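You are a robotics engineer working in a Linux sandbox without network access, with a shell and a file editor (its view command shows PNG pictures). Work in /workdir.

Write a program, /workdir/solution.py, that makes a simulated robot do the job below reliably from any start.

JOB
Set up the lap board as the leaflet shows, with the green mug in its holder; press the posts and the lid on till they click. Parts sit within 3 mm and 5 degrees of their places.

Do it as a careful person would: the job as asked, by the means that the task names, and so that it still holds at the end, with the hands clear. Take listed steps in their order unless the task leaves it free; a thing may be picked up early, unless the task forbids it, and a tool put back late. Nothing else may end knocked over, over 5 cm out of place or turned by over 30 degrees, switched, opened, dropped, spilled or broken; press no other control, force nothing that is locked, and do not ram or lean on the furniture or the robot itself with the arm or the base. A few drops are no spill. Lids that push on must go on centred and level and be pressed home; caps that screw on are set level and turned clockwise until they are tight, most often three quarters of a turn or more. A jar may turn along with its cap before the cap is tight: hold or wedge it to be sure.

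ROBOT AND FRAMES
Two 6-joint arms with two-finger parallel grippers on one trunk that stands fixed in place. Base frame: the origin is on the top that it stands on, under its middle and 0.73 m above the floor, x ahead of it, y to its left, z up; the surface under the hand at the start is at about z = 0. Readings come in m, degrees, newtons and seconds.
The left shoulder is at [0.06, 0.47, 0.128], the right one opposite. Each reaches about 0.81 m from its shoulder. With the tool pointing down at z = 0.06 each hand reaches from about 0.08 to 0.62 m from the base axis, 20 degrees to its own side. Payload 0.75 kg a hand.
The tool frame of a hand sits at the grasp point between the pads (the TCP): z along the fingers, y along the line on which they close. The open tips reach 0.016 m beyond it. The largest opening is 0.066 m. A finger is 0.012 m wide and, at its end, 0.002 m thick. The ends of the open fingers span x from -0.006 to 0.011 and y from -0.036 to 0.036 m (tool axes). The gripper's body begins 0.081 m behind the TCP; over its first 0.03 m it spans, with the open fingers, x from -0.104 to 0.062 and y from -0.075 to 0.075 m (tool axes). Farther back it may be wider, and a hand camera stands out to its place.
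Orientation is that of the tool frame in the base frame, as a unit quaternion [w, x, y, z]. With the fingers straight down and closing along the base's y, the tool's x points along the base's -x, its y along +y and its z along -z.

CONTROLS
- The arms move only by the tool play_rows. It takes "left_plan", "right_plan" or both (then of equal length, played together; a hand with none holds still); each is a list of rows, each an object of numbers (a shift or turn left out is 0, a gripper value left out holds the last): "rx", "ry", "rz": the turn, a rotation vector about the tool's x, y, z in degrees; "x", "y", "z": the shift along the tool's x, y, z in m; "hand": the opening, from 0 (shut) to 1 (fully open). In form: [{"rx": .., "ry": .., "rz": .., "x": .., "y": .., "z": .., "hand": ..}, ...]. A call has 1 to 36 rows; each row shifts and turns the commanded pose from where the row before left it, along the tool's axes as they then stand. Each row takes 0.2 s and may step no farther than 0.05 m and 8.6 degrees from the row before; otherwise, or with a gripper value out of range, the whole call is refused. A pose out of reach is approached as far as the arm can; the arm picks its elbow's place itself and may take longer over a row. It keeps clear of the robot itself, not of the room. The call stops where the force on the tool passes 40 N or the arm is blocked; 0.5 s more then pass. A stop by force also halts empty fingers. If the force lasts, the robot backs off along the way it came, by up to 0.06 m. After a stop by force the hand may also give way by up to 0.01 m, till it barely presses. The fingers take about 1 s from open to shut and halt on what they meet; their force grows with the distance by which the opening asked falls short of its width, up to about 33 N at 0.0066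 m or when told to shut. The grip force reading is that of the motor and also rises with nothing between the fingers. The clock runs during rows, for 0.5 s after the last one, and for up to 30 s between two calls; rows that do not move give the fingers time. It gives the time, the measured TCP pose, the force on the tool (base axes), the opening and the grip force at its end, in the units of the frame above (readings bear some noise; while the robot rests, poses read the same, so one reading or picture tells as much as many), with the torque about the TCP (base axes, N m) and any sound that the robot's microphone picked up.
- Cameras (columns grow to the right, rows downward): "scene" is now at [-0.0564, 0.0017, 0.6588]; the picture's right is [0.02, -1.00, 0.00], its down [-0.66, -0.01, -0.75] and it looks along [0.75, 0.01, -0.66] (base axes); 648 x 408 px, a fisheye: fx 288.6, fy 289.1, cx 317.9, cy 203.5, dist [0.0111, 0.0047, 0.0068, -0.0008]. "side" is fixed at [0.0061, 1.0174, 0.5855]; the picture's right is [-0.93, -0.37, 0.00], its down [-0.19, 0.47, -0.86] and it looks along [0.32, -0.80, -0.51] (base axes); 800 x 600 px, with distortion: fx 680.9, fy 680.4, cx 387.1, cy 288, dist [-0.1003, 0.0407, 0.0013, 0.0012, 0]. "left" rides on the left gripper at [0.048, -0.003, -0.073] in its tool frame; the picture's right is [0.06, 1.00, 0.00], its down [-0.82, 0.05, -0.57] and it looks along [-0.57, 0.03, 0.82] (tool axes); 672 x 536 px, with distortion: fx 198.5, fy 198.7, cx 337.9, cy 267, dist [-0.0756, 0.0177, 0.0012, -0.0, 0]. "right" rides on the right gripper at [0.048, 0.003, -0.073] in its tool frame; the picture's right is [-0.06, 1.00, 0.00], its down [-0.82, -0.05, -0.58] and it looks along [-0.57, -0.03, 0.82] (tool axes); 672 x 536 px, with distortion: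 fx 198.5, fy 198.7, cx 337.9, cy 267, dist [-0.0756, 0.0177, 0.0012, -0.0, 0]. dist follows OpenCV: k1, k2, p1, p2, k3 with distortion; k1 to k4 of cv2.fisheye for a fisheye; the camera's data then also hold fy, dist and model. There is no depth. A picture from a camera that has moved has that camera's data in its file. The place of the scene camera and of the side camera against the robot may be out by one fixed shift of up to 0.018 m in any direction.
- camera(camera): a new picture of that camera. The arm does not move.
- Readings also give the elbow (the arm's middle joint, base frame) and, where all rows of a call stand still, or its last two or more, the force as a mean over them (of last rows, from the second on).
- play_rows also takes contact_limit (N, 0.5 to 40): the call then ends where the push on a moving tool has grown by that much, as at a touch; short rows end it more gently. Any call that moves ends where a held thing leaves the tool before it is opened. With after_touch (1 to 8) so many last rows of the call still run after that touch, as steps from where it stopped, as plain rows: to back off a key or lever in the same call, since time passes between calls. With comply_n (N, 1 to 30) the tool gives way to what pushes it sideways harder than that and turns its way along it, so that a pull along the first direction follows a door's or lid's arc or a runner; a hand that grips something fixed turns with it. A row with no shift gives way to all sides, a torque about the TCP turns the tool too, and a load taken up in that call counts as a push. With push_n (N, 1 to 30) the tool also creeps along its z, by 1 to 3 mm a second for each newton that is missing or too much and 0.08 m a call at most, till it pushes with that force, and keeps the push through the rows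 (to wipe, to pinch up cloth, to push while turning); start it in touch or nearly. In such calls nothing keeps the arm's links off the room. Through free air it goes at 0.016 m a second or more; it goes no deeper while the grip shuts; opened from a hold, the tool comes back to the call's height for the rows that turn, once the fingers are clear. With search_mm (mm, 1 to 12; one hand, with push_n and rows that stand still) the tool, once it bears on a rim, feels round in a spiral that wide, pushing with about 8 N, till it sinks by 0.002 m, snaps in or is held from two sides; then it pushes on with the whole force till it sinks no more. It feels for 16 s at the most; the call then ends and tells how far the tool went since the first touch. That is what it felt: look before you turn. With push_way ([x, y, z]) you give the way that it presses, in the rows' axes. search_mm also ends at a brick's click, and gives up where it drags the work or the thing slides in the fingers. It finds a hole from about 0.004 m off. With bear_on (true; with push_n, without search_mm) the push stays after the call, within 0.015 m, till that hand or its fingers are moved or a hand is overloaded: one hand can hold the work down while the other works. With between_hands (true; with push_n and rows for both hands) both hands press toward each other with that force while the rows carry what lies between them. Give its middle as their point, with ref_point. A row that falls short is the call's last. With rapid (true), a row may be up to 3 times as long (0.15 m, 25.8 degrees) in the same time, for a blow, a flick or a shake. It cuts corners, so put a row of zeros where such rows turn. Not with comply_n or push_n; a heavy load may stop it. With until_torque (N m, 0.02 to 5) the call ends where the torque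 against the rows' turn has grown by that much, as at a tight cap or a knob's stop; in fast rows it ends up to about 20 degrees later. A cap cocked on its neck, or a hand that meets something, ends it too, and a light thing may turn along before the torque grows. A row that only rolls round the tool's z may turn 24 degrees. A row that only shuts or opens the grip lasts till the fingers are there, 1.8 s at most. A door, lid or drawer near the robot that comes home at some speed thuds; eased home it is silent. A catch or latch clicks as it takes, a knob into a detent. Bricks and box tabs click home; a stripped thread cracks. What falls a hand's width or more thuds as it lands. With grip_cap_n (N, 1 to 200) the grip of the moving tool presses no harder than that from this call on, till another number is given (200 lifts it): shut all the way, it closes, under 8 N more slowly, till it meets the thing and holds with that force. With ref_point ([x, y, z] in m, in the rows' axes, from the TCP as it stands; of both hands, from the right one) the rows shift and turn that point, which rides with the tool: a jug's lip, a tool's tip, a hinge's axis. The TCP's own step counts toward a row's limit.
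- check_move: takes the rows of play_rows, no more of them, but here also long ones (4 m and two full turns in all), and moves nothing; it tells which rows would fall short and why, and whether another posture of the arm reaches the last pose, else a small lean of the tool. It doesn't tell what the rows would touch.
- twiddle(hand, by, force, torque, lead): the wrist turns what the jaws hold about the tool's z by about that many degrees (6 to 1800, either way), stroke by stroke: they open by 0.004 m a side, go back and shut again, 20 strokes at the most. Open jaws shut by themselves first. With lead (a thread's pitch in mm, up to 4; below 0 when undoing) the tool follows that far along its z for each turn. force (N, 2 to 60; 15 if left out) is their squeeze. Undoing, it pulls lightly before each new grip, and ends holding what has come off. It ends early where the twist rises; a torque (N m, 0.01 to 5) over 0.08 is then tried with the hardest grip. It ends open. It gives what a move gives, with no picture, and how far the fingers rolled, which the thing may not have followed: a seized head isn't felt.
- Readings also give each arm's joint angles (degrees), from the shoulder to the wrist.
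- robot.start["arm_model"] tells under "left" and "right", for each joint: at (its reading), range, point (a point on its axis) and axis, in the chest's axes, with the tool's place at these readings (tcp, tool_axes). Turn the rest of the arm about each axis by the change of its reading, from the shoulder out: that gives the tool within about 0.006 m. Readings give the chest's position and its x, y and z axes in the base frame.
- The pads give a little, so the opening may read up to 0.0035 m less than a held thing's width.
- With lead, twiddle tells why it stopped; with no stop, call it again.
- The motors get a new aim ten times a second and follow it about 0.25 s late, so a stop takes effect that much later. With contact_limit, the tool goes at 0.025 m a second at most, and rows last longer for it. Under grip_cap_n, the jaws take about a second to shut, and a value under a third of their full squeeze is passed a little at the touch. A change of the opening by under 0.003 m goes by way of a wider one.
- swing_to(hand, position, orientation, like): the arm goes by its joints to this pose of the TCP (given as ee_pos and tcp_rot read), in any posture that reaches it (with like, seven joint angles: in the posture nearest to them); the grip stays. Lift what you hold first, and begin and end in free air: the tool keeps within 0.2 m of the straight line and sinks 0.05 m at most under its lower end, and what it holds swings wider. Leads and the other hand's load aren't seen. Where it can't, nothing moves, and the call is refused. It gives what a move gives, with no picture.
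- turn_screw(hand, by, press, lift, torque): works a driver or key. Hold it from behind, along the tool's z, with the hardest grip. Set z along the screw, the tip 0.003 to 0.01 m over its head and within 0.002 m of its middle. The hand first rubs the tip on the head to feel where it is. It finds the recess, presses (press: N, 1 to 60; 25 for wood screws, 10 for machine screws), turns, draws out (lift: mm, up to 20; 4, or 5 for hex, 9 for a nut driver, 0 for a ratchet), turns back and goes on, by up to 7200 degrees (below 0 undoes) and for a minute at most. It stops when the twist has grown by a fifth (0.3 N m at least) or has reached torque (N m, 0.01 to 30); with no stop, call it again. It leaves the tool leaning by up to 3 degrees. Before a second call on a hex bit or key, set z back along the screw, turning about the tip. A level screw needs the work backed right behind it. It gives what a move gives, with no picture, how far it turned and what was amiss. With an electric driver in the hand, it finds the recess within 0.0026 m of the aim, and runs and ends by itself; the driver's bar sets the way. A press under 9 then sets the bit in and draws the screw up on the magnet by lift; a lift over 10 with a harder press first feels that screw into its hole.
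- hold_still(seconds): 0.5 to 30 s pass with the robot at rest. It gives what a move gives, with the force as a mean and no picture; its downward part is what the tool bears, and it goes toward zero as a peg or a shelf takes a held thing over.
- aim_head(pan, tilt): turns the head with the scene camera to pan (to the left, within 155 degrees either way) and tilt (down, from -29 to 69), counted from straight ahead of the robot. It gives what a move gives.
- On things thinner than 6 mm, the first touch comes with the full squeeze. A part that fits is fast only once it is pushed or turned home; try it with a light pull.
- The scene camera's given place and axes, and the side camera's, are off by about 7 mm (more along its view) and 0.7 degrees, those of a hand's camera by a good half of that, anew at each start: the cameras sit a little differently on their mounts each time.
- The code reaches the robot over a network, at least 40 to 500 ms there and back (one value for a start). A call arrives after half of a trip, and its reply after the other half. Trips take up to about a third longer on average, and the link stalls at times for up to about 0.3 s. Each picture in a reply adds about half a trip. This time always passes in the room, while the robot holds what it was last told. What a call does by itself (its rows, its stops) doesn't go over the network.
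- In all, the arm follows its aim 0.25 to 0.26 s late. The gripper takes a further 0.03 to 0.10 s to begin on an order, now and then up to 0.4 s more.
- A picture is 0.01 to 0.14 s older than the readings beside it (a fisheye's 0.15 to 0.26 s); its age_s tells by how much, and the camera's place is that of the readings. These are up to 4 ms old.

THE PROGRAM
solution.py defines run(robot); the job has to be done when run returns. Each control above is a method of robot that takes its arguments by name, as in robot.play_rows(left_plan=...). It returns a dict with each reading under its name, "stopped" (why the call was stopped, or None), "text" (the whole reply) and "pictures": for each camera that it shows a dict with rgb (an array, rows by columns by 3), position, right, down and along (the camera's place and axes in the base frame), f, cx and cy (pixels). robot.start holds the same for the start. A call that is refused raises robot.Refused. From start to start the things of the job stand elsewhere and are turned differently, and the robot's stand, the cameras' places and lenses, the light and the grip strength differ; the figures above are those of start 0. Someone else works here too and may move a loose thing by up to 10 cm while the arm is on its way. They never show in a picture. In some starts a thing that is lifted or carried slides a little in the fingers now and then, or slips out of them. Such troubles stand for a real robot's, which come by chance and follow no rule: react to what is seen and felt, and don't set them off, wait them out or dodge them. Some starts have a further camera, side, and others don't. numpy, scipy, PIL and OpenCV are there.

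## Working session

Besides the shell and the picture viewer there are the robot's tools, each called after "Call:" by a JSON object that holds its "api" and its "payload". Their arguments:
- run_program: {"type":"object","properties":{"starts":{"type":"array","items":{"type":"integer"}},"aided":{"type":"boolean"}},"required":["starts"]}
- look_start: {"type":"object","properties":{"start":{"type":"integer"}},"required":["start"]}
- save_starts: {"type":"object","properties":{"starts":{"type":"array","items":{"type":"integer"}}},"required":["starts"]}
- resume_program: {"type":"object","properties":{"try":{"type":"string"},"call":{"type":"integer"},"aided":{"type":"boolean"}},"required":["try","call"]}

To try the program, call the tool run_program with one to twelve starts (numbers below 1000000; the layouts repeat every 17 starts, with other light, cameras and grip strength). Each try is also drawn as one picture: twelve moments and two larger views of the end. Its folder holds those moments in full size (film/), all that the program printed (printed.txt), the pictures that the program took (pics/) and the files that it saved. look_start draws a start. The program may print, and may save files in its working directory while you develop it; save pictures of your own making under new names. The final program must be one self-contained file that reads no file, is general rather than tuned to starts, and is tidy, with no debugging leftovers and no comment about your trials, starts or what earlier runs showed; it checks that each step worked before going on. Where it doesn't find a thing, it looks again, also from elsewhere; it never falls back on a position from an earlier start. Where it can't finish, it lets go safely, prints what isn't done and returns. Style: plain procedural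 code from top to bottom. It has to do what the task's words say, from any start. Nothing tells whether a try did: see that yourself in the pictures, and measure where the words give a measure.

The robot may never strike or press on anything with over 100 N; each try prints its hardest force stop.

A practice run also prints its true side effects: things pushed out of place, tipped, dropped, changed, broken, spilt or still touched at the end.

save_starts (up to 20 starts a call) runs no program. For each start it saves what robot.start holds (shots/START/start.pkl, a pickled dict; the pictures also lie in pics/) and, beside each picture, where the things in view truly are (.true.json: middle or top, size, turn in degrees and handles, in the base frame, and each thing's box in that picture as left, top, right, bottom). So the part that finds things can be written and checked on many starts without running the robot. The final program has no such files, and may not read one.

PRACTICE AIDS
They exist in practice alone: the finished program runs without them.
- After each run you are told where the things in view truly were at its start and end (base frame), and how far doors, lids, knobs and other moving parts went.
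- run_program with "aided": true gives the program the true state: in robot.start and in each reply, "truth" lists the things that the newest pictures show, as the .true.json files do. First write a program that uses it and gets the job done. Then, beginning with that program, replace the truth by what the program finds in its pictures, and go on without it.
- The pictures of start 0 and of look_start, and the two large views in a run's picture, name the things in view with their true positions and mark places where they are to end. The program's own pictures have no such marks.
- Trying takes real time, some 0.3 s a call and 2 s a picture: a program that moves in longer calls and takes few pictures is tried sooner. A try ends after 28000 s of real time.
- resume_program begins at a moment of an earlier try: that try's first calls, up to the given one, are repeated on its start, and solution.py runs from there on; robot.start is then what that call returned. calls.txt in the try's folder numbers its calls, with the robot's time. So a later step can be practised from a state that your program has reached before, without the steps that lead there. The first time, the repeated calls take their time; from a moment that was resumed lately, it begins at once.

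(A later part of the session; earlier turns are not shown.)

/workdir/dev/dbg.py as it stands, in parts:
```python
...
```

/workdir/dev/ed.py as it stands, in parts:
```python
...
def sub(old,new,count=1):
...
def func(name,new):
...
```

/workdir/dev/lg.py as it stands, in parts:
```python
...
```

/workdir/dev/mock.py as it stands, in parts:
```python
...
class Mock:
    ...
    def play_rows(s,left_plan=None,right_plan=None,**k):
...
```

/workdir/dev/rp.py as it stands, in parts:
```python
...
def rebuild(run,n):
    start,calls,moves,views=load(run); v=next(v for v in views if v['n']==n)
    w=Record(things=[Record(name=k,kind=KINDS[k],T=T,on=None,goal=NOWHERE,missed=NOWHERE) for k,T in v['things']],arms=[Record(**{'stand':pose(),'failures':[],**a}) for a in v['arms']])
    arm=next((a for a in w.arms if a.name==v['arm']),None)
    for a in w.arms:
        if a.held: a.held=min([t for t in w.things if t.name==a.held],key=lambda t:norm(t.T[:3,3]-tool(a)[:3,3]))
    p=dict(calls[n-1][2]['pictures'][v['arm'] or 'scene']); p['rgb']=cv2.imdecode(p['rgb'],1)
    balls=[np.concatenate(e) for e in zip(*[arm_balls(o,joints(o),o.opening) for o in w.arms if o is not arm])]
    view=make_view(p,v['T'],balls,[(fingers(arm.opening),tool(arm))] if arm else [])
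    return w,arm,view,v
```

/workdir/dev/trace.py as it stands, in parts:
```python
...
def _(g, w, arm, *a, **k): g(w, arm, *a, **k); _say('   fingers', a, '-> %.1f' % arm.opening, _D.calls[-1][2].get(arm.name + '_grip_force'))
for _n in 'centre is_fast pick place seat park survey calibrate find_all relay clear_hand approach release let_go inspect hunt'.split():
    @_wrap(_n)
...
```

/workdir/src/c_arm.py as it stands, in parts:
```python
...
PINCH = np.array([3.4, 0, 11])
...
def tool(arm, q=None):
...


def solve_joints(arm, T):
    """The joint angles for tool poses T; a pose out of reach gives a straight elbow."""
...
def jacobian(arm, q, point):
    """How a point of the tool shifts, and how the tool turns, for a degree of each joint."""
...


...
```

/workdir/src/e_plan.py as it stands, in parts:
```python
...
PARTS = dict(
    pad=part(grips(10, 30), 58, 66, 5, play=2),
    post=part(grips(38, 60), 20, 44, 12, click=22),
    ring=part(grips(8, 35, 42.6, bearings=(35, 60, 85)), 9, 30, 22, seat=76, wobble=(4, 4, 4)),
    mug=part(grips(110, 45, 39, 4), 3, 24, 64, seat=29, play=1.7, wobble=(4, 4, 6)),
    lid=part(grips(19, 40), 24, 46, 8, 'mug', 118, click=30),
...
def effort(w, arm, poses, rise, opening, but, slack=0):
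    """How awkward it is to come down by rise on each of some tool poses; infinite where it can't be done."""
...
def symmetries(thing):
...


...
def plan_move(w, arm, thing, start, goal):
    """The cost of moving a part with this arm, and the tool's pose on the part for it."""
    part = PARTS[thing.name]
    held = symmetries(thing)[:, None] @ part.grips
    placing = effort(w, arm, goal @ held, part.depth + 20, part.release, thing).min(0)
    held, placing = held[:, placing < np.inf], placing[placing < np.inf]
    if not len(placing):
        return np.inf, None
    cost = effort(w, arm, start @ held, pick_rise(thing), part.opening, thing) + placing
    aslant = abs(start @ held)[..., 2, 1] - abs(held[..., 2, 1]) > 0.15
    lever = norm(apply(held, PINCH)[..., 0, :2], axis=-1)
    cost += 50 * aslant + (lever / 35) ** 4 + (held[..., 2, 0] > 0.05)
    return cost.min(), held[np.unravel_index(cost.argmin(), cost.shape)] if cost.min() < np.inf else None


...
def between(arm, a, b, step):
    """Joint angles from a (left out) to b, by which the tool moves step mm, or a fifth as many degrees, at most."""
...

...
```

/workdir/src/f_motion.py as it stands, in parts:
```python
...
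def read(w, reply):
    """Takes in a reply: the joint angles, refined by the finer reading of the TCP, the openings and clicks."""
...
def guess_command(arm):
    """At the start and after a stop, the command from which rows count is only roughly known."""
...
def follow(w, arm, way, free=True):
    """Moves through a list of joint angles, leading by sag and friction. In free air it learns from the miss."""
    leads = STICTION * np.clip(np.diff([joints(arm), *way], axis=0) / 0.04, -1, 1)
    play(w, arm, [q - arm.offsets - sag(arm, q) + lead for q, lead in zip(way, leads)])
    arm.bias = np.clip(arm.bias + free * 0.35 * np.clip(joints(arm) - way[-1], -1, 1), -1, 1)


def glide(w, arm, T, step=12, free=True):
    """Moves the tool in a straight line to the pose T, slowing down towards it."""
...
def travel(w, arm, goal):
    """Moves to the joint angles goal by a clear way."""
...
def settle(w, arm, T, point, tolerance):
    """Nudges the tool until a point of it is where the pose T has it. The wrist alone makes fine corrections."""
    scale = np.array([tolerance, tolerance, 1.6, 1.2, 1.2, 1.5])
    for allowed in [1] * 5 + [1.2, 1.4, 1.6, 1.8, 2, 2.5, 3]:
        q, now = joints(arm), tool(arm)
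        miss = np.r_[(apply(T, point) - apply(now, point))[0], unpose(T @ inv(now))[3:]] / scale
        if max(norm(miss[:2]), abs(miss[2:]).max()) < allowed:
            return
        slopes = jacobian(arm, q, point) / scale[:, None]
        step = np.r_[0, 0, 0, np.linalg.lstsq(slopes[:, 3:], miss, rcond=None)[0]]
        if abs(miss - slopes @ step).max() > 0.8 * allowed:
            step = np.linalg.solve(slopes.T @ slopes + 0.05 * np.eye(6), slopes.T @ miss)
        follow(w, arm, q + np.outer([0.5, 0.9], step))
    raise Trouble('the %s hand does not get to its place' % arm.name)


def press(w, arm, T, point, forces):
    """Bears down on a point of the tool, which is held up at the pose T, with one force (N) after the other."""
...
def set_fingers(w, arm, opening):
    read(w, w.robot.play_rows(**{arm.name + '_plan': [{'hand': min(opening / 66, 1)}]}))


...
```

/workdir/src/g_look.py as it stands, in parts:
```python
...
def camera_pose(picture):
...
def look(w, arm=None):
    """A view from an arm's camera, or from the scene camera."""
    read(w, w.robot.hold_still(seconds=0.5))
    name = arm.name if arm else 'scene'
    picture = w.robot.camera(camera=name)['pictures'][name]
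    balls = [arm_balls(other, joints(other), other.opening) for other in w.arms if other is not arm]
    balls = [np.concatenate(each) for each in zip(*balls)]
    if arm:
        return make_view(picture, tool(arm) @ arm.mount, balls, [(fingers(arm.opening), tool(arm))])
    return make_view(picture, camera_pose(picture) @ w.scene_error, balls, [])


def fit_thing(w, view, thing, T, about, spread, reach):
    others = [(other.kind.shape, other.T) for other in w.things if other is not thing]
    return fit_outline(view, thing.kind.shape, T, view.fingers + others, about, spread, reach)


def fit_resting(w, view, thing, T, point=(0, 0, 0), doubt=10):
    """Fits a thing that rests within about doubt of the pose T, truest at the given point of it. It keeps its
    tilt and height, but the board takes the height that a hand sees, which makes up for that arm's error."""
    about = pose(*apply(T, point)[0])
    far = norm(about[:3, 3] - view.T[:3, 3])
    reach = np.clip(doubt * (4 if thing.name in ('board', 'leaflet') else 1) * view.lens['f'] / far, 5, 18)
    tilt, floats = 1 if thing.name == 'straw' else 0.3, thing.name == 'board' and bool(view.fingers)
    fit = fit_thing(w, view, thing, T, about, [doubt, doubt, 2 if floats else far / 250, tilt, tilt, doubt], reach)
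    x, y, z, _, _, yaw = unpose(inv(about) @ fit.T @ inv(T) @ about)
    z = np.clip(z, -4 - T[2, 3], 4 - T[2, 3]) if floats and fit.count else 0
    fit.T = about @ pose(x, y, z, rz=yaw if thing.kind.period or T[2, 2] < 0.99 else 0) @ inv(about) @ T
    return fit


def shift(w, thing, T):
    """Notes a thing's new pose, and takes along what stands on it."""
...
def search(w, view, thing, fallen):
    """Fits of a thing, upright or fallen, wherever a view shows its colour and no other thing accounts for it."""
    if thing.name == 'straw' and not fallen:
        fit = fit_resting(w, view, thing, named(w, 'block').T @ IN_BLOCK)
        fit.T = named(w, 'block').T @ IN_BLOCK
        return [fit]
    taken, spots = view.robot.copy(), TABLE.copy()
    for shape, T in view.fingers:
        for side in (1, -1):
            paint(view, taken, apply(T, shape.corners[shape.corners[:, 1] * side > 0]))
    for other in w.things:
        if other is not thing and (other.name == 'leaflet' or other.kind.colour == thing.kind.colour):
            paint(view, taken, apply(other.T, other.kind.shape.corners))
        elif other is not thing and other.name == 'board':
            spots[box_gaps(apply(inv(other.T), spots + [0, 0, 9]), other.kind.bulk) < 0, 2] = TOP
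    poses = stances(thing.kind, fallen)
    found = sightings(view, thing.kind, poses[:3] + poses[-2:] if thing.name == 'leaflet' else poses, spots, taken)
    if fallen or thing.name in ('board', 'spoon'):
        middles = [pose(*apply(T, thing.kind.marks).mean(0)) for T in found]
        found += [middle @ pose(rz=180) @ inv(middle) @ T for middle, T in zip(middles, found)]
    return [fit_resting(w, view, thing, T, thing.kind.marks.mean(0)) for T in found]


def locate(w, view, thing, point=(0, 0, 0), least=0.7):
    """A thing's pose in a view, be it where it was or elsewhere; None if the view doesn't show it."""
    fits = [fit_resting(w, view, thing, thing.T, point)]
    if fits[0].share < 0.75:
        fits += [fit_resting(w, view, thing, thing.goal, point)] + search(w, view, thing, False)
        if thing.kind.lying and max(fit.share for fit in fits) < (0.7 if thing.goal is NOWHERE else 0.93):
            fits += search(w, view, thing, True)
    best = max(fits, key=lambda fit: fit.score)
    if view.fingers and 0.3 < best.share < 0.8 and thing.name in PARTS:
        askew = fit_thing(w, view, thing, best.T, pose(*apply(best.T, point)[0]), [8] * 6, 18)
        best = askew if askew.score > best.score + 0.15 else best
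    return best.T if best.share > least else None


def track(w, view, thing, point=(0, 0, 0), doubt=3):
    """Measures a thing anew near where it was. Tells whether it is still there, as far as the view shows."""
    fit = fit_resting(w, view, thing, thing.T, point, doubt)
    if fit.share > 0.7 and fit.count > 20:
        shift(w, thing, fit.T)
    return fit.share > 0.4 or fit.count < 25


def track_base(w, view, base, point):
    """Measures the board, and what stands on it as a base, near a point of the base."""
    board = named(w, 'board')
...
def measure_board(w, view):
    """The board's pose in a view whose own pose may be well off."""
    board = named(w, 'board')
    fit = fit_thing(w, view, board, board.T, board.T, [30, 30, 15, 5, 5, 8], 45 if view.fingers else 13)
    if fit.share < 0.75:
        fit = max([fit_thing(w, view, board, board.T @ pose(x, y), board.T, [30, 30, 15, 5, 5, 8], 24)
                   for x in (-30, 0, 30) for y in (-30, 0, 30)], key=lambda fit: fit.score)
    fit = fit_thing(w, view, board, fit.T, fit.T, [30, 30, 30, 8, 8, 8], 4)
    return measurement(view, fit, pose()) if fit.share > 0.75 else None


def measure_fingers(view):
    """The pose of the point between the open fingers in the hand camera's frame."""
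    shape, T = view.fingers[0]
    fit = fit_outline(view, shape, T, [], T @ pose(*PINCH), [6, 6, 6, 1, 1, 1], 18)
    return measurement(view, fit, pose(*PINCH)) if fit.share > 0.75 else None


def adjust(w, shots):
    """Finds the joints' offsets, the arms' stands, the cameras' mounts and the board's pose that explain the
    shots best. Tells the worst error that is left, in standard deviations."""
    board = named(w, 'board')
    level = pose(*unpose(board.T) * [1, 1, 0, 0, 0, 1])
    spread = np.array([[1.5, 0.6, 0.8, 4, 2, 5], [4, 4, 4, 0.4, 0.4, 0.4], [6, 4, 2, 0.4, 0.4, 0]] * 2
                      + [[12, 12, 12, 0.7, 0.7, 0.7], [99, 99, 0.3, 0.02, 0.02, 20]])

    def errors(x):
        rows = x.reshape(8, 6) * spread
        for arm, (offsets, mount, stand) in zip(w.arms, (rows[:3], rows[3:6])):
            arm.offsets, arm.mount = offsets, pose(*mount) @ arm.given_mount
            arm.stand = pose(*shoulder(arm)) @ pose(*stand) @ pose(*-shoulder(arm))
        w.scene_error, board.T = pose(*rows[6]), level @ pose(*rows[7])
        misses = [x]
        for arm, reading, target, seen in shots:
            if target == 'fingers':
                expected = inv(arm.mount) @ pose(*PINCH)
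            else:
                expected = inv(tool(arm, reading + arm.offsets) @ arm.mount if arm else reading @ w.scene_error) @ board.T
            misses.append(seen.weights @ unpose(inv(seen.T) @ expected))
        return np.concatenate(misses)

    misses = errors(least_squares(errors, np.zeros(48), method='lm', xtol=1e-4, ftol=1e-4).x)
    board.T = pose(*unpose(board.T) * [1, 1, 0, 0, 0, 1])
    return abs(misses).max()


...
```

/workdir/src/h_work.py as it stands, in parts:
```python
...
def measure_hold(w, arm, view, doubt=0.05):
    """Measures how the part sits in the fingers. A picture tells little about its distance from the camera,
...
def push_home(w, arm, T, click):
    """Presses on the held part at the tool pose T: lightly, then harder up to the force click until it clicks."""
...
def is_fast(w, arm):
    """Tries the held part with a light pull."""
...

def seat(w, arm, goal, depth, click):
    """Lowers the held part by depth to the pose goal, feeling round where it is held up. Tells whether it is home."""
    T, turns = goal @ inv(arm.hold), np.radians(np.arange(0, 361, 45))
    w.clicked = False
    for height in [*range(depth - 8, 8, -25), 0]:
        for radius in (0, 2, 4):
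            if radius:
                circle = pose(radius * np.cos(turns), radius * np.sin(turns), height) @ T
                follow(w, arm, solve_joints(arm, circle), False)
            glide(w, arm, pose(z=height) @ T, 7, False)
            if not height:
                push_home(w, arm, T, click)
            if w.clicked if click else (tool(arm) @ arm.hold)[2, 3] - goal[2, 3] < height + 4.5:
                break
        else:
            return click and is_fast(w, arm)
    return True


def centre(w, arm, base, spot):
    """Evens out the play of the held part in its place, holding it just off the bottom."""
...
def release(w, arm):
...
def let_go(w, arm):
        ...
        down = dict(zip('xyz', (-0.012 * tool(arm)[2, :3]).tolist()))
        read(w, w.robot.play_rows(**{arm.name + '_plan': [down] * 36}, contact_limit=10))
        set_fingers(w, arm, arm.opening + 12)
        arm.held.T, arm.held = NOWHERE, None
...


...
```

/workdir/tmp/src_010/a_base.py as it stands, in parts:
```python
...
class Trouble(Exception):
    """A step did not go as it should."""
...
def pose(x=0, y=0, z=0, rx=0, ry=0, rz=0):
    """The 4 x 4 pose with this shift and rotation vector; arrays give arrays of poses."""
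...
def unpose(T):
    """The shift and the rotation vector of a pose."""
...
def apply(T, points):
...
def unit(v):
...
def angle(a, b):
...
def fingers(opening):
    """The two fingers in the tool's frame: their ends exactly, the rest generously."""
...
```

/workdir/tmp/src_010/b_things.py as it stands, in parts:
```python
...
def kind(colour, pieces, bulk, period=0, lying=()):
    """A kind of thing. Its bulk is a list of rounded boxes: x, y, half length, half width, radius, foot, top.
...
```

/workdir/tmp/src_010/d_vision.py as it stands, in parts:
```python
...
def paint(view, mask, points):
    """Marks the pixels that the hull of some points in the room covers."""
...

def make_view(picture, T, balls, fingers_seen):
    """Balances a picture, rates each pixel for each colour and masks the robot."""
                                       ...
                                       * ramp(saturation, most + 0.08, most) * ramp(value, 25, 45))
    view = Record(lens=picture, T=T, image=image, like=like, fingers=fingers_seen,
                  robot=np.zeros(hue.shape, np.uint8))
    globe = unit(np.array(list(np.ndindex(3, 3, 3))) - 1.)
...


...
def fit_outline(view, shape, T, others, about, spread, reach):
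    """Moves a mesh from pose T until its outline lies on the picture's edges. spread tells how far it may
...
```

```bash
cd /workdir && export OMP_NUM_THREADS=1 OPENBLAS_NUM_THREADS=1 && python - <<'E'
import re,glob,numpy as np
F=[]
for f in glob.glob('runs/010_*/log.txt'):
    L=open(f).read().split('\n')
    for i,l in enumerate(L):
        m=re.search(r'settle (\d+)',l)
        if m:
            for k in L[i-int(m[1]):i]:
                g=re.search(r'F \[(.*?)\]',k)
                if g and not('18' in f and 192<int(k[1:].split()[0])<201): F.append(list(map(float,g[1].split())))
F=np.array(F); print(len(F),np.percentile(F[:,2],[0,1,50,99,100]),np.percentile(np.linalg.norm(F,axis=1),[50,99,100]))
import sys; sys.path.insert(0,'dev')
from ed import *
sub("[6, 4, 2, 0.4, 0.4, 0]","[6, 4, 1, 0.4, 0.4, 0]")
# views know their arm
sub("def make_view(picture, T, balls, fingers_seen):","def make_view(picture, T, balls, arm):")
sub("""image=image, like=like, fingers=fingers_seen,
                  robot=""","""image=image, like=like, arm=arm, robot=""")
sub("""    if arm:
        return make_view(picture, tool(arm) @ arm.mount, balls, [(fingers(arm.opening), tool(arm))])
    return make_view(picture, camera_pose(picture) @ w.scene_error, balls, [])""","""    return make_view(picture, tool(arm) @ arm.mount if arm else camera_pose(picture) @ w.scene_error, balls, arm)""")
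sub("""    return fit_outline(view, thing.kind.shape, T, view.fingers + others, about, spread, reach)""","""    if view.arm:
        others.append((fingers(view.arm.opening), tool(view.arm)))
    return fit_outline(view, thing.kind.shape, T, others, about, spread, reach)""")
func('fit_resting','''
def fit_resting(w, view, thing, T, point=(0, 0, 0), doubt=10):
    """Fits a thing that rests within about doubt of the pose T, truest at the given point of it.
    It keeps its tilt and its height; the fit's rise tells how much higher it seemed to be."""
    about = pose(*apply(T, point)[0])
    far = norm(about[:3, 3] - view.T[:3, 3])
    reach = np.clip(doubt * (4 if thing.name in ('board', 'leaflet') else 1) * view.lens['f'] / far, 5, 18)
    tilt = 1 if thing.name == 'straw' else 0.3
    fit = fit_thing(w, view, thing, T, about, [doubt, doubt, 0.6 + far / 250, tilt, tilt, doubt], reach)
    x, y, fit.rise, _, _, yaw = unpose(inv(about) @ fit.T @ inv(T) @ about)
    fit.T = about @ pose(x, y, rz=yaw if thing.kind.period or T[2, 2] < 0.99 else 0) @ inv(about) @ T
    return fit
''')
sub("""    for shape, T in view.fingers:
        for side in (1, -1):
            paint(view, taken, apply(T, shape.corners[shape.corners[:, 1] * side > 0]))
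""","""    if view.arm:
        for corners in np.split(fingers(view.arm.opening).corners, 2):
            paint(view, taken, apply(tool(view.arm), corners))
""")
sub("if view.fingers and 0.3 < best.share","if view.arm and 0.3 < best.share")
sub("45 if view.fingers else 13","45 if view.arm else 13")
sub("""    shape, T = view.fingers[0]
    fit = fit_outline(view, shape, T,""","""    T = tool(view.arm)
    fit = fit_outline(view, fingers(view.arm.opening), T,""")
func('track','''
def track(w, view, thing, point=(0, 0, 0), doubt=3):
    """Measures a thing anew in a hand's view, and tells whether it is still there, as far as that shows.
    Things rest at known heights, so a height that seems to be off is put down to the arm."""
    fit = fit_resting(w, view, thing, thing.T, point, doubt)
    if fit.share > 0.7 and fit.count > 20:
        shift(w, thing, fit.T)
        view.T, view.arm.stand = pose(z=-fit.rise) @ [view.T, view.arm.stand]
    return fit.share > 0.4 or fit.count < 25
''')
# motion
func('play','''
def send(w, arm, rows, **options):
    reply = w.robot.play_rows(**{arm.name + '_plan': rows}, **options)
    read(w, reply)
    if reply['stopped'] or 'out of reach' in reply['text']:
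        guess_command(arm)
        raise Trouble(reply['stopped'] or 'the %s arm fell short' % arm.name)


def play(w, arm, commands):
    """Takes the command through a list of joint angles."""
    commands = np.vstack([between(arm, a, b, 45) for a, b in zip([arm.command] + commands, commands)])
    for some in np.array_split(commands, (len(commands) + 35) // 36):
        poses = tool(arm, np.vstack([arm.command, some]))
        steps = unpose(inv(poses[:-1]) @ poses[1:]) / [1000, 1000, 1000, 1, 1, 1]
        send(w, arm, [dict(zip(('x', 'y', 'z', 'rx', 'ry', 'rz'), step)) for step in steps.tolist()])
        arm.command = some[-1]
''')
sub("    read(w, w.robot.play_rows(**{arm.name + '_plan': [{'hand': min(opening / 66, 1)}]}))","    send(w, arm, [{'hand': min(opening / 66, 1)}])")
sub("""        read(w, w.robot.play_rows(**{arm.name + '_plan': [down] * 36}, contact_limit=10))
""","""        with suppress(Trouble):
            send(w, arm, [down] * 36, contact_limit=10)
""")
sub("-1, 1), -1, 1)","-1, 1), -2, 2)")
sub("""            return
        slopes = jacobian(arm, q, point) / scale""","""            return
        if arm.force[2] > 13 or norm(arm.force) > 25:
            break
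        slopes = jacobian(arm, q, point) / scale""")
# planning
sub("""    cost += 50 * aslant + (lever""","""    skewed = (abs(inv(held)[..., 1, 3]) > 20) & (abs(held[..., 2, 0]) > 0.53)
    cost += 50 * aslant + 40 * skewed + (lever""")
func('seat','''
def seat(w, arm, goal, depth, click):
    """Lowers the held part by depth to the pose goal, unless it is held up, and tells whether it is home."""
    T = goal @ inv(arm.hold)
    w.clicked = False
    for height in range(depth - 8, 8, -25):
        glide(w, arm, pose(z=height) @ T, 7, False)
        if tool(arm)[2, 3] > T[2, 3] + height + 4.5:
            press(w, arm, pose(z=height) @ T, PINCH, [2, 4])
        if tool(arm)[2, 3] > T[2, 3] + height + 4.5:
            return False
    glide(w, arm, T, 7, False)
    push_home(w, arm, T, click)
    if click:
        return w.clicked or is_fast(w, arm)
    return (tool(arm) @ arm.hold)[2, 3] < goal[2, 3] + 4.5
''')
func('place','''
def in_sight(arm, point):
    """Tells whether a point in the tool's frame lies well inside the hand camera's picture."""
    return angle(unit(apply(inv(arm.mount), point)[0]), [0, 0, 1]) < 54


def measure_swing(w, arm, base):
    """Measures with the scene camera how a long part, whose foot the hand can't see, hangs over its base."""
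    view = look(w)
    fit = fit_thing(w, view, base, base.T, base.T, [5, 5, 1, 0.1, 0.1, 0.1], 5)
    if fit.share > 0.7 and fit.count > 20:
        view.T = pose(*(base.T - fit.T)[:3, 3]) @ view.T
        fit = fit_thing(w, view, arm.held, arm.held.T, tool(arm) @ pose(*PINCH), [1, 0.1, 1, 0.03, 4, 0.03], 10)
        if fit.share > 0.7 and fit.count > 20:
            foot = (inv(tool(arm)) @ fit.T)[:3, 3]
            swing = np.degrees(np.cross(unit(arm.hold[:3, 3] - PINCH), unit(foot - PINCH))[1])
            arm.hold = pose(*PINCH, ry=swing) @ pose(*-PINCH) @ arm.hold


def line_up(w, arm, base, spot, depth):
    """Brings the held part just over a spot on a base. Gives its goal, or None if it has turned in the fingers."""
    frame = base or Record(T=pose())
    planned, mouth = frame.T @ spot @ inv(arm.hold), spot[:3, 3] + [0, 0, depth]
    blind = base and not in_sight(arm, apply(arm.hold, [0, 0, -10]))
    if blind:
        travel(w, arm, solve_joints(arm, pose(*-140 * unit(planned[:2, 2]), depth + 20) @ planned))
        track_base(w, look(w, arm), base, mouth)
    travel(w, arm, solve_joints(arm, pose(z=depth + 20) @ planned))
    for height, tolerance in ((7, 2), (4, 0.7)):
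        view = look(w, arm)
        measure_hold(w, arm, view)
        if blind:
            measure_swing(w, arm, base)
        elif base:
            track_base(w, view, base, mouth)
        T = frame.T @ spot @ inv(arm.hold)
        if norm(unpose(inv(planned) @ T)[3:]) > 4:
            return None
        settle(w, arm, pose(z=depth + height) @ T, arm.hold[:3, 3], tolerance)
    return frame.T @ spot


def place(w, arm, base, spot, depth):
    """Sets the held part on a spot on a base (None: the table) and lets go. Where it doesn't go in, it is tried
    again, and then a little to each side. Gives the spot, turned as the part came to sit."""
    thing, part = arm.held, PARTS[arm.held.name]
    spots = spot @ symmetries(thing)
    for attempt, aside in enumerate([(0, 0), (0, 0), (0, 0), (2, 0), (-2, 0), (0, 2), (0, -2)]):
        poses = (base.T if base else pose()) @ spots @ inv(arm.hold)
        costs = effort(w, arm, poses, depth + 20, part.release, thing, slack=3)
        costs += norm(unpose(inv(tool(arm)) @ poses)[:, 3:], axis=1) / 10 * bool(attempt)
        if costs.min() == np.inf:
            break
        spot = spots[costs.argmin()]
        goal = line_up(w, arm, base, spot @ pose(*aside), depth)
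        if goal is None:
            continue
        if seat(w, arm, goal, depth, part.click if base else 0):
            if base and part.play:
                centre(w, arm, base, spot)
            release(w, arm)
            return spot
        glide(w, arm, pose(z=depth + 20) @ goal @ inv(arm.hold), 8)
    raise Trouble('the %s does not go into its place' % thing.name)
''')
sub("seat=29, play=1.7","seat=29, play=1.2")
E
sed -i "s/\[(fingers(arm.opening),tool(arm))\] if arm else \[\]/arm/" dev/rp.py; sed -i "s/for _n in 'centre/for _n in 'measure_swing centre/" dev/trace.py; grep -n "Record(name" dev/mock.py | cut -c1-220; grep -n "view.fingers" src/*.py; for r in runs/010_*; do python dev/lg.py $r 0 9999 | grep -A9 "CENTRE" | grep -E "misfit|settle" | awk '{printf "%s ", ($2=="settle") ? "s" $3 : $3 $4}'; grep misfit $r/log.txt | sed 's/.*misfit//' | tr -s ' ' | tr -d '\n'; echo; done | cut -c1-230
```

```text
686 [-4.    -3.045  0.1    4.515  5.1  ] [2.24276504 8.73777626 9.78212656]
14:        s.things=[Record(name=k,kind=KINDS[k],T=T,clicked=False,on=None) for k,T in TR.values()]
17:            a=Record(name=h,offsets=s.rng.normal(0,[1.5,.5,.5,4,1,4]),bias=s.rng.normal(0,.1,6),held=None,opening=66.)
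pad[1.6 s1 cup[0.4 bowl[0.4 spoon[1.4  pad [1.6 0.9 0.5] ring [0.4 1.2 0.5] mug [0.3 0.3 0.3] straw [0.5 0. 0.1] cup [0.4 0.2 0.2] bowl [0.4 0.1 0.1] spoon [1.4 0.1 0.1]
pad[0.8 s1  pad [0.8 0.3 0.1] ring [0.8 0.9 0.7] mug [0.2 0.4 0.6] straw [0.6 0. 0.1] cup [1. 0.1 0.4] bowl [0.8 0. 0.2] spoon [2.5 0.2 0.5]
pad[1.9 s2 cup[1.2 spoon[0.4  pad [1.9 0.2 0.2] ring [0.3 1.3 0.8] mug [1.8 0.1 0.4] straw [0.4 0. 0. ] cup [1.2 0.1 0.1] bowl [0.6 0.1 0.5] spoon [0.4 0.6 0.3]
pad[1.1 s1 cup[0.9 spoon[1.5  pad [1.1 0.2 0.2] ring [0.8 0.9 0.4] mug [0.8 0.6 0.5] straw [0.5 0.1 0.2] cup [0.9 0.1 0.1] bowl [0.3 0.2 0.2] spoon [1.5 0.2 0.4]
pad[1.4 cup[0.8  pad [1.4 0.3 0.3] ring [0.3 1. 0.4] mug [1.3 1. 0.5] straw [0.7 0. 0.1] cup [0.8 0.1 0.2] bowl [0.3 0.1 0.2] spoon [0.5 0.2 0.4]
pad[0.6 s3 cup[2 s4  pad [0.6 0.1 0.1] ring [1. 0.9 0.2] mug [0.7 0.9 0.5] straw [1.4 0. 0.1] cup [2. 0. 0.4] bowl [1.3 0.5 0.1] spoon [0.5 0.1 0.1]
pad[0.7 mug[0.2 cup[1.6 bowl[0.5 spoon[0.9  pad [0.7 0.2 0.1] ring [0.6 0.8 0.5] mug [0.2 0.8 0.3] straw [0.6 0. 0. ] cup [1.6 0.2 0.2] bowl [0.5 0.3 0.3] spoon [0.9 0.3 0.5]
pad[1 s6 cup[1.6 bowl[0.9 spoon[1.2  pad [1. 0.1 0.3] ring [0.5 0.9 0.5] mug [1.4 1. 0.3] straw [0.8 0. 0.1] cup [1.6 0.1 0.1] bowl [0.9 0.1 0.2] spoon [1.2 0.2 0.4]
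```

```bash
cd /workdir && ls && wc -l src/* && cat src/a_base.py src/b_things.py
```

```text
dev
pics
runs
shots
solution.py
src
start0
tmp
  136 src/a_base.py
   54 src/b_things.py
   81 src/c_arm.py
  225 src/d_vision.py
  146 src/e_plan.py
  122 src/f_motion.py
  240 src/g_look.py
  348 src/h_work.py
 1352 total
"""Sets up the lap board: pad, posts, ring, mug, lid, straw, pill cup, bowl and spoon.

The scene camera finds the things. The hand cameras calibrate the arms on the board, and then
measure each part before it is gripped, in the fingers and in its place.
Lengths are in mm and angles in degrees, except in the robot's own calls.
"""
from contextlib import suppress
from types import SimpleNamespace as Record

import cv2
import numpy as np
from numpy.linalg import inv, norm
from scipy.optimize import least_squares
from scipy.spatial.transform import Rotation


class Trouble(Exception):
    """A step did not go as it should."""


# ---------------------------------------------------------------- poses

def pose(x=0, y=0, z=0, rx=0, ry=0, rz=0):
    """The 4 x 4 pose with this shift and rotation vector; arrays give arrays of poses."""
    v = np.stack(np.broadcast_arrays(x, y, z, rx, ry, rz), -1).astype(float)
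    T = np.tile(np.eye(4), v.shape[:-1] + (1, 1))
    turns = Rotation.from_rotvec(v[..., 3:].reshape(-1, 3), degrees=True)
    T[..., :3, :3] = turns.as_matrix().reshape(v.shape[:-1] + (3, 3))
    T[..., :3, 3] = v[..., :3]
    return T


def unpose(T):
    """The shift and the rotation vector of a pose."""
    return np.concatenate([T[..., :3, 3], Rotation.from_matrix(T[..., :3, :3]).as_rotvec(degrees=True)], -1)


def apply(T, points):
    return np.atleast_2d(points) @ np.swapaxes(T[..., :3, :3], -1, -2) + T[..., None, :3, 3]


def unit(v):
    return v / (norm(v, axis=-1, keepdims=True) + 1e-12)


def dot(a, b):
    return (a * b).sum(-1)


def angle(a, b):
    return np.degrees(np.arccos(np.clip(dot(a, b), -1, 1)))


def ramp(value, zero, one):
    return np.clip((value - zero) / (one - zero), 0, 1)


# ---------------------------------------------------------------- shapes

# Colours as hue, its tolerance, and the least and most saturation.
HUES = dict(wood=(36, 9, 0.2, 0.62), yellow=(46, 7, 0.56, 1), orange=(22, 9, 0.52, 1), red=(1, 10, 0.3, 1),
            blue=(220, 15, 0.35, 1), green=(115, 35, 0.11, 0.7), pink=(333, 14, 0.18, 0.7))
RGB = dict(table=(130, 130, 130), unseen=(100, 100, 100), steel=(170, 170, 170), white=(225, 225, 225),
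           black=(36, 36, 36), wood=(205, 170, 115), yellow=(205, 170, 35), orange=(200, 90, 20),
           red=(160, 28, 25), blue=(35, 75, 160), green=(120, 165, 120), pink=(190, 100, 135))
COLOUR = Record(**{name: i for i, name in enumerate(RGB)})
PALETTE = np.array(list(RGB.values()), float)


def swept(colours, profile, at=(0, 0), half=(0, 0), n=64):
    """A profile of (radius, height) swept round a point or, with half, round a rectangle."""
    r, z = np.array(profile, float).T
    if half[0]:
        a = np.radians(np.add.outer([0, 90, 180, 270], np.linspace(0, 90, n // 4))).ravel()
    else:
        a = np.arange(n) * 2 * np.pi / n
    corners = np.repeat([[1, 1], [-1, 1], [-1, -1], [1, -1]], n // 4, 0) * half
    xy = (corners[:, None] * (r > 0)[:, None] + np.c_[np.cos(a), np.sin(a)][:, None] * r[:, None]) + at
    return colours, np.dstack([xy, np.tile(z, (n, 1))])


def solid(colour, profile, **where):
    return swept(colour, [(0, profile[0][1])] + profile + [(0, profile[-1][1])], **where)


def hoop(colours, profile, **where):
    return swept(colours, profile[-1:] + profile + profile[:1], **where)


def mesh(*pieces):
    """Corners, four-sided faces, and edges (two corners and two faces each) of swept pieces."""
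    corners, faces, edges, colours, piece = [], [], [], [], []
    for k, (names, grid) in enumerate(pieces):
        n, m = grid.shape[:2]
        v = sum(map(len, corners)) + np.arange(n * m).reshape(n, m)
        f = sum(map(len, faces)) + np.arange(n * (m - 1)).reshape(n, m - 1)
        w = np.roll(v, -1, 0)
        corners.append(grid.reshape(-1, 3))
        faces.append(np.stack([v[:, :-1], w[:, :-1], w[:, 1:], v[:, 1:]], -1).reshape(-1, 4))
        edges.append(np.stack([v[:, :-1], v[:, 1:], f, np.roll(f, 1, 0)], -1).reshape(-1, 4))
        edges.append(np.stack([v[:, 1:-1], w[:, 1:-1], f[:, :-1], f[:, 1:]], -1).reshape(-1, 4))
        colours.append(np.resize([getattr(COLOUR, name) for name in names.split()], f.size))
        piece.append(np.full(f.size, k))
    return Record(corners=np.vstack(corners), faces=np.vstack(faces), edges=np.vstack(edges),
                  colours=np.concatenate(colours), piece=np.concatenate(piece))


def spread_points(shape, count, colour=None):
    """Points spread evenly over a mesh's faces of one colour; the first is the most central."""
    faces = shape.faces if colour is None else shape.faces[shape.colours == colour]
    quads = shape.corners[faces]
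    s, t = np.meshgrid(np.linspace(0, 1, 3), np.linspace(0, 1, 17))
    shares = np.stack([(1 - s) * (1 - t), s * (1 - t), s * t, (1 - s) * t], -1).reshape(-1, 4)
    points = (shares @ quads).reshape(-1, 3)
    chosen = [norm(points - (points.min(0) + points.max(0)) / 2, axis=1).argmin()]
    far = np.full(len(points), np.inf)
    while len(chosen) < count:
        far = np.minimum(far, norm(points - points[chosen[-1]], axis=1))
        chosen.append(far.argmax())
    return points[chosen]


def fingers(opening):
    """The two fingers in the tool's frame: their ends exactly, the rest generously."""
    pieces = []
    for side in (1, -1):
        for colour, cuts in (('black', [(-45, -21.1, 21.4, 4.9, 26), (16, -1.6, 8.4, 0, 1.8)]),
                             ('unseen', [(-80, -20, 22, 4, 45), (-42, -22, 22, 4.2, 46), (-22, -9, 17, 4, 42),
                                         (-12, -6, 13, 4, 14)])):
            grid = np.array([[(x0, y0, z), (x1, y0, z), (x1, y1, z), (x0, y1, z)] for z, x0, x1, y0, y1 in cuts])
            ends = np.tile(grid.mean(1, keepdims=True), (1, 4, 1))
            grid = np.concatenate([ends[:1], grid, ends[-1:]]).swapaxes(0, 1)
            pieces.append((colour, ((grid + [0, opening / 2, 0]) * [1, side, 1])[::side]))
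    return mesh(*pieces)


# ---------------------------------------------------------------- the things

TOP = 18
HOLDER, CUP_RIM, BOWL_RIM, SLOT = (98, 12), (-2, 70), (-100, 35), (-105, -72)
LUGS = [(57 * np.cos(a), 57 * np.sin(a)) for a in np.radians([90, 210, 330])]


def rim(at, inner, outer, height):
    top = TOP + height
    profile = [(outer, TOP), (outer, top - 0.6), (outer - 0.6, top), (inner + 1.75, top), (inner, top - 1.75),
               (inner, TOP)]
    return hoop('unseen unseen white white white unseen unseen', profile, at=at)


def kind(colour, pieces, bulk, period=0, lying=()):
    """A kind of thing. Its bulk is a list of rounded boxes: x, y, half length, half width, radius, foot, top.
    It looks the same when turned by period (0: by any angle), and may lie tipped by the angles in lying."""
    shape, colour = mesh(*pieces), getattr(COLOUR, colour)
    return Record(colour=colour, shape=shape, bulk=np.array(bulk, float), period=period, lying=lying,
                  marks=spread_points(shape, 48, colour), skin=spread_points(shape, 70))


KINDS = dict(
    leaflet=kind('white', [('white', apply(pose(ry=27), solid('white', [(0.5, 0), (0.5, 297)],
                                                               half=(1, 210), n=8)[1]))],
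                 [(100 + z / 4, 0, 98 - z / 4, 210, 3, 0, z + 8) for z in range(0, 270, 15)], period=360),
    board=kind('wood', [solid('wood', [(25, 3), (25, TOP)], half=(155, 85), n=32),
                        rim(BOWL_RIM, 46.5, 51, 8), rim(CUP_RIM, 17.35, 21.8, 9), rim(HOLDER, 30.3, 34.7, 5),
                        hoop('unseen unseen white unseen unseen', [(2.3, TOP), (2.3, 25.8), (0.1, 25.8), (0.1, TOP)],
                             at=SLOT, half=(52.4, 15.05), n=8)],
               [(0, 0, 155, 85, 25, 0, TOP)], period=360),
    block=kind('wood', [solid('wood', [(2, 0), (2, 45)], half=(24, 24), n=12)], [(0, 0, 24, 24, 2, 0, 45)], period=90),
    bowl=kind('red', [solid('red', [(42.5, 0), (56, 45.6)])],
              [(0, 0, 0, 0, 50, 0, 23), (0, 0, 0, 0, 56, 23, 46)], lying=[180]),
    mug=kind('green', [solid('green', [(31.5, 0), (41, 125)])],
             [(0, 0, 0, 0, 36, 0, 60), (0, 0, 0, 0, 41, 60, 125)], lying=[85.6, 180]),
    ring=kind('yellow', [hoop('yellow', [(47.3, 0), (47.3, 16), (40, 16), (38, 14), (38, 2), (40, 0)])]
              + [solid('yellow', [(11.4, 0), (11.4, 16)], at=at, n=32) for at in LUGS],
              [(0, 0, 0, 0, 48, 0, 16)] + [(*at, 0, 0, 12, 0, 16) for at in LUGS], period=120),
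    pad=kind('blue', [solid('blue', [(29, 0), (29, 11)])], [(0, 0, 0, 0, 29, 0, 11)]),
    cup=kind('orange', [solid('orange', [(15, 0), (19.9, 38)])], [(0, 0, 0, 0, 20, 0, 38)], lying=[82.6, 180]),
    straw=kind('pink', [solid('pink', [(3.85, 0), (3.85, 190)], n=24)], [(0, 0, 0, 0, 5, 0, 190)], lying=[90]),
    lid=kind('white', [solid('white', [(37, 0), (38, 7), (42.3, 7), (42.3, 10), (12, 10), (12, 31)])],
             [(0, 0, 0, 0, 43, 0, 10), (0, 0, 0, 0, 12, 0, 31)], lying=[180, 145]),
    spoon=kind('black', [solid('black', [(0.1, 0), (2.8, 1.2), (4, 4), (4, 20), (2.8, 22.8), (0.1, 24)],
                               half=(45.5, 8.8), n=16),
                         solid('steel', [(0.5, 11), (0.5, 13)], at=(70, 0), half=(20, 4), n=8),
                         ('steel', solid('steel', [(10, 6), (18, 13)], n=24)[1] * [1.5, 1, 1] + [112, 0, 0])],
               [(0, 0, 46, 9, 4, 0, 25), (95, 0, 27, 0, 18, 0, 16)], period=360),
    post=kind('black', [solid('black', [(9.8, 0), (9.8, 56), (8, 58)], n=32),
                        solid('steel', [(4, 58), (4, 74), (2.5, 79)], n=12)],
              [(0, 0, 0, 0, 10, 0, 58), (0, 0, 0, 0, 5, 0, 79)], lying=[90]))
```

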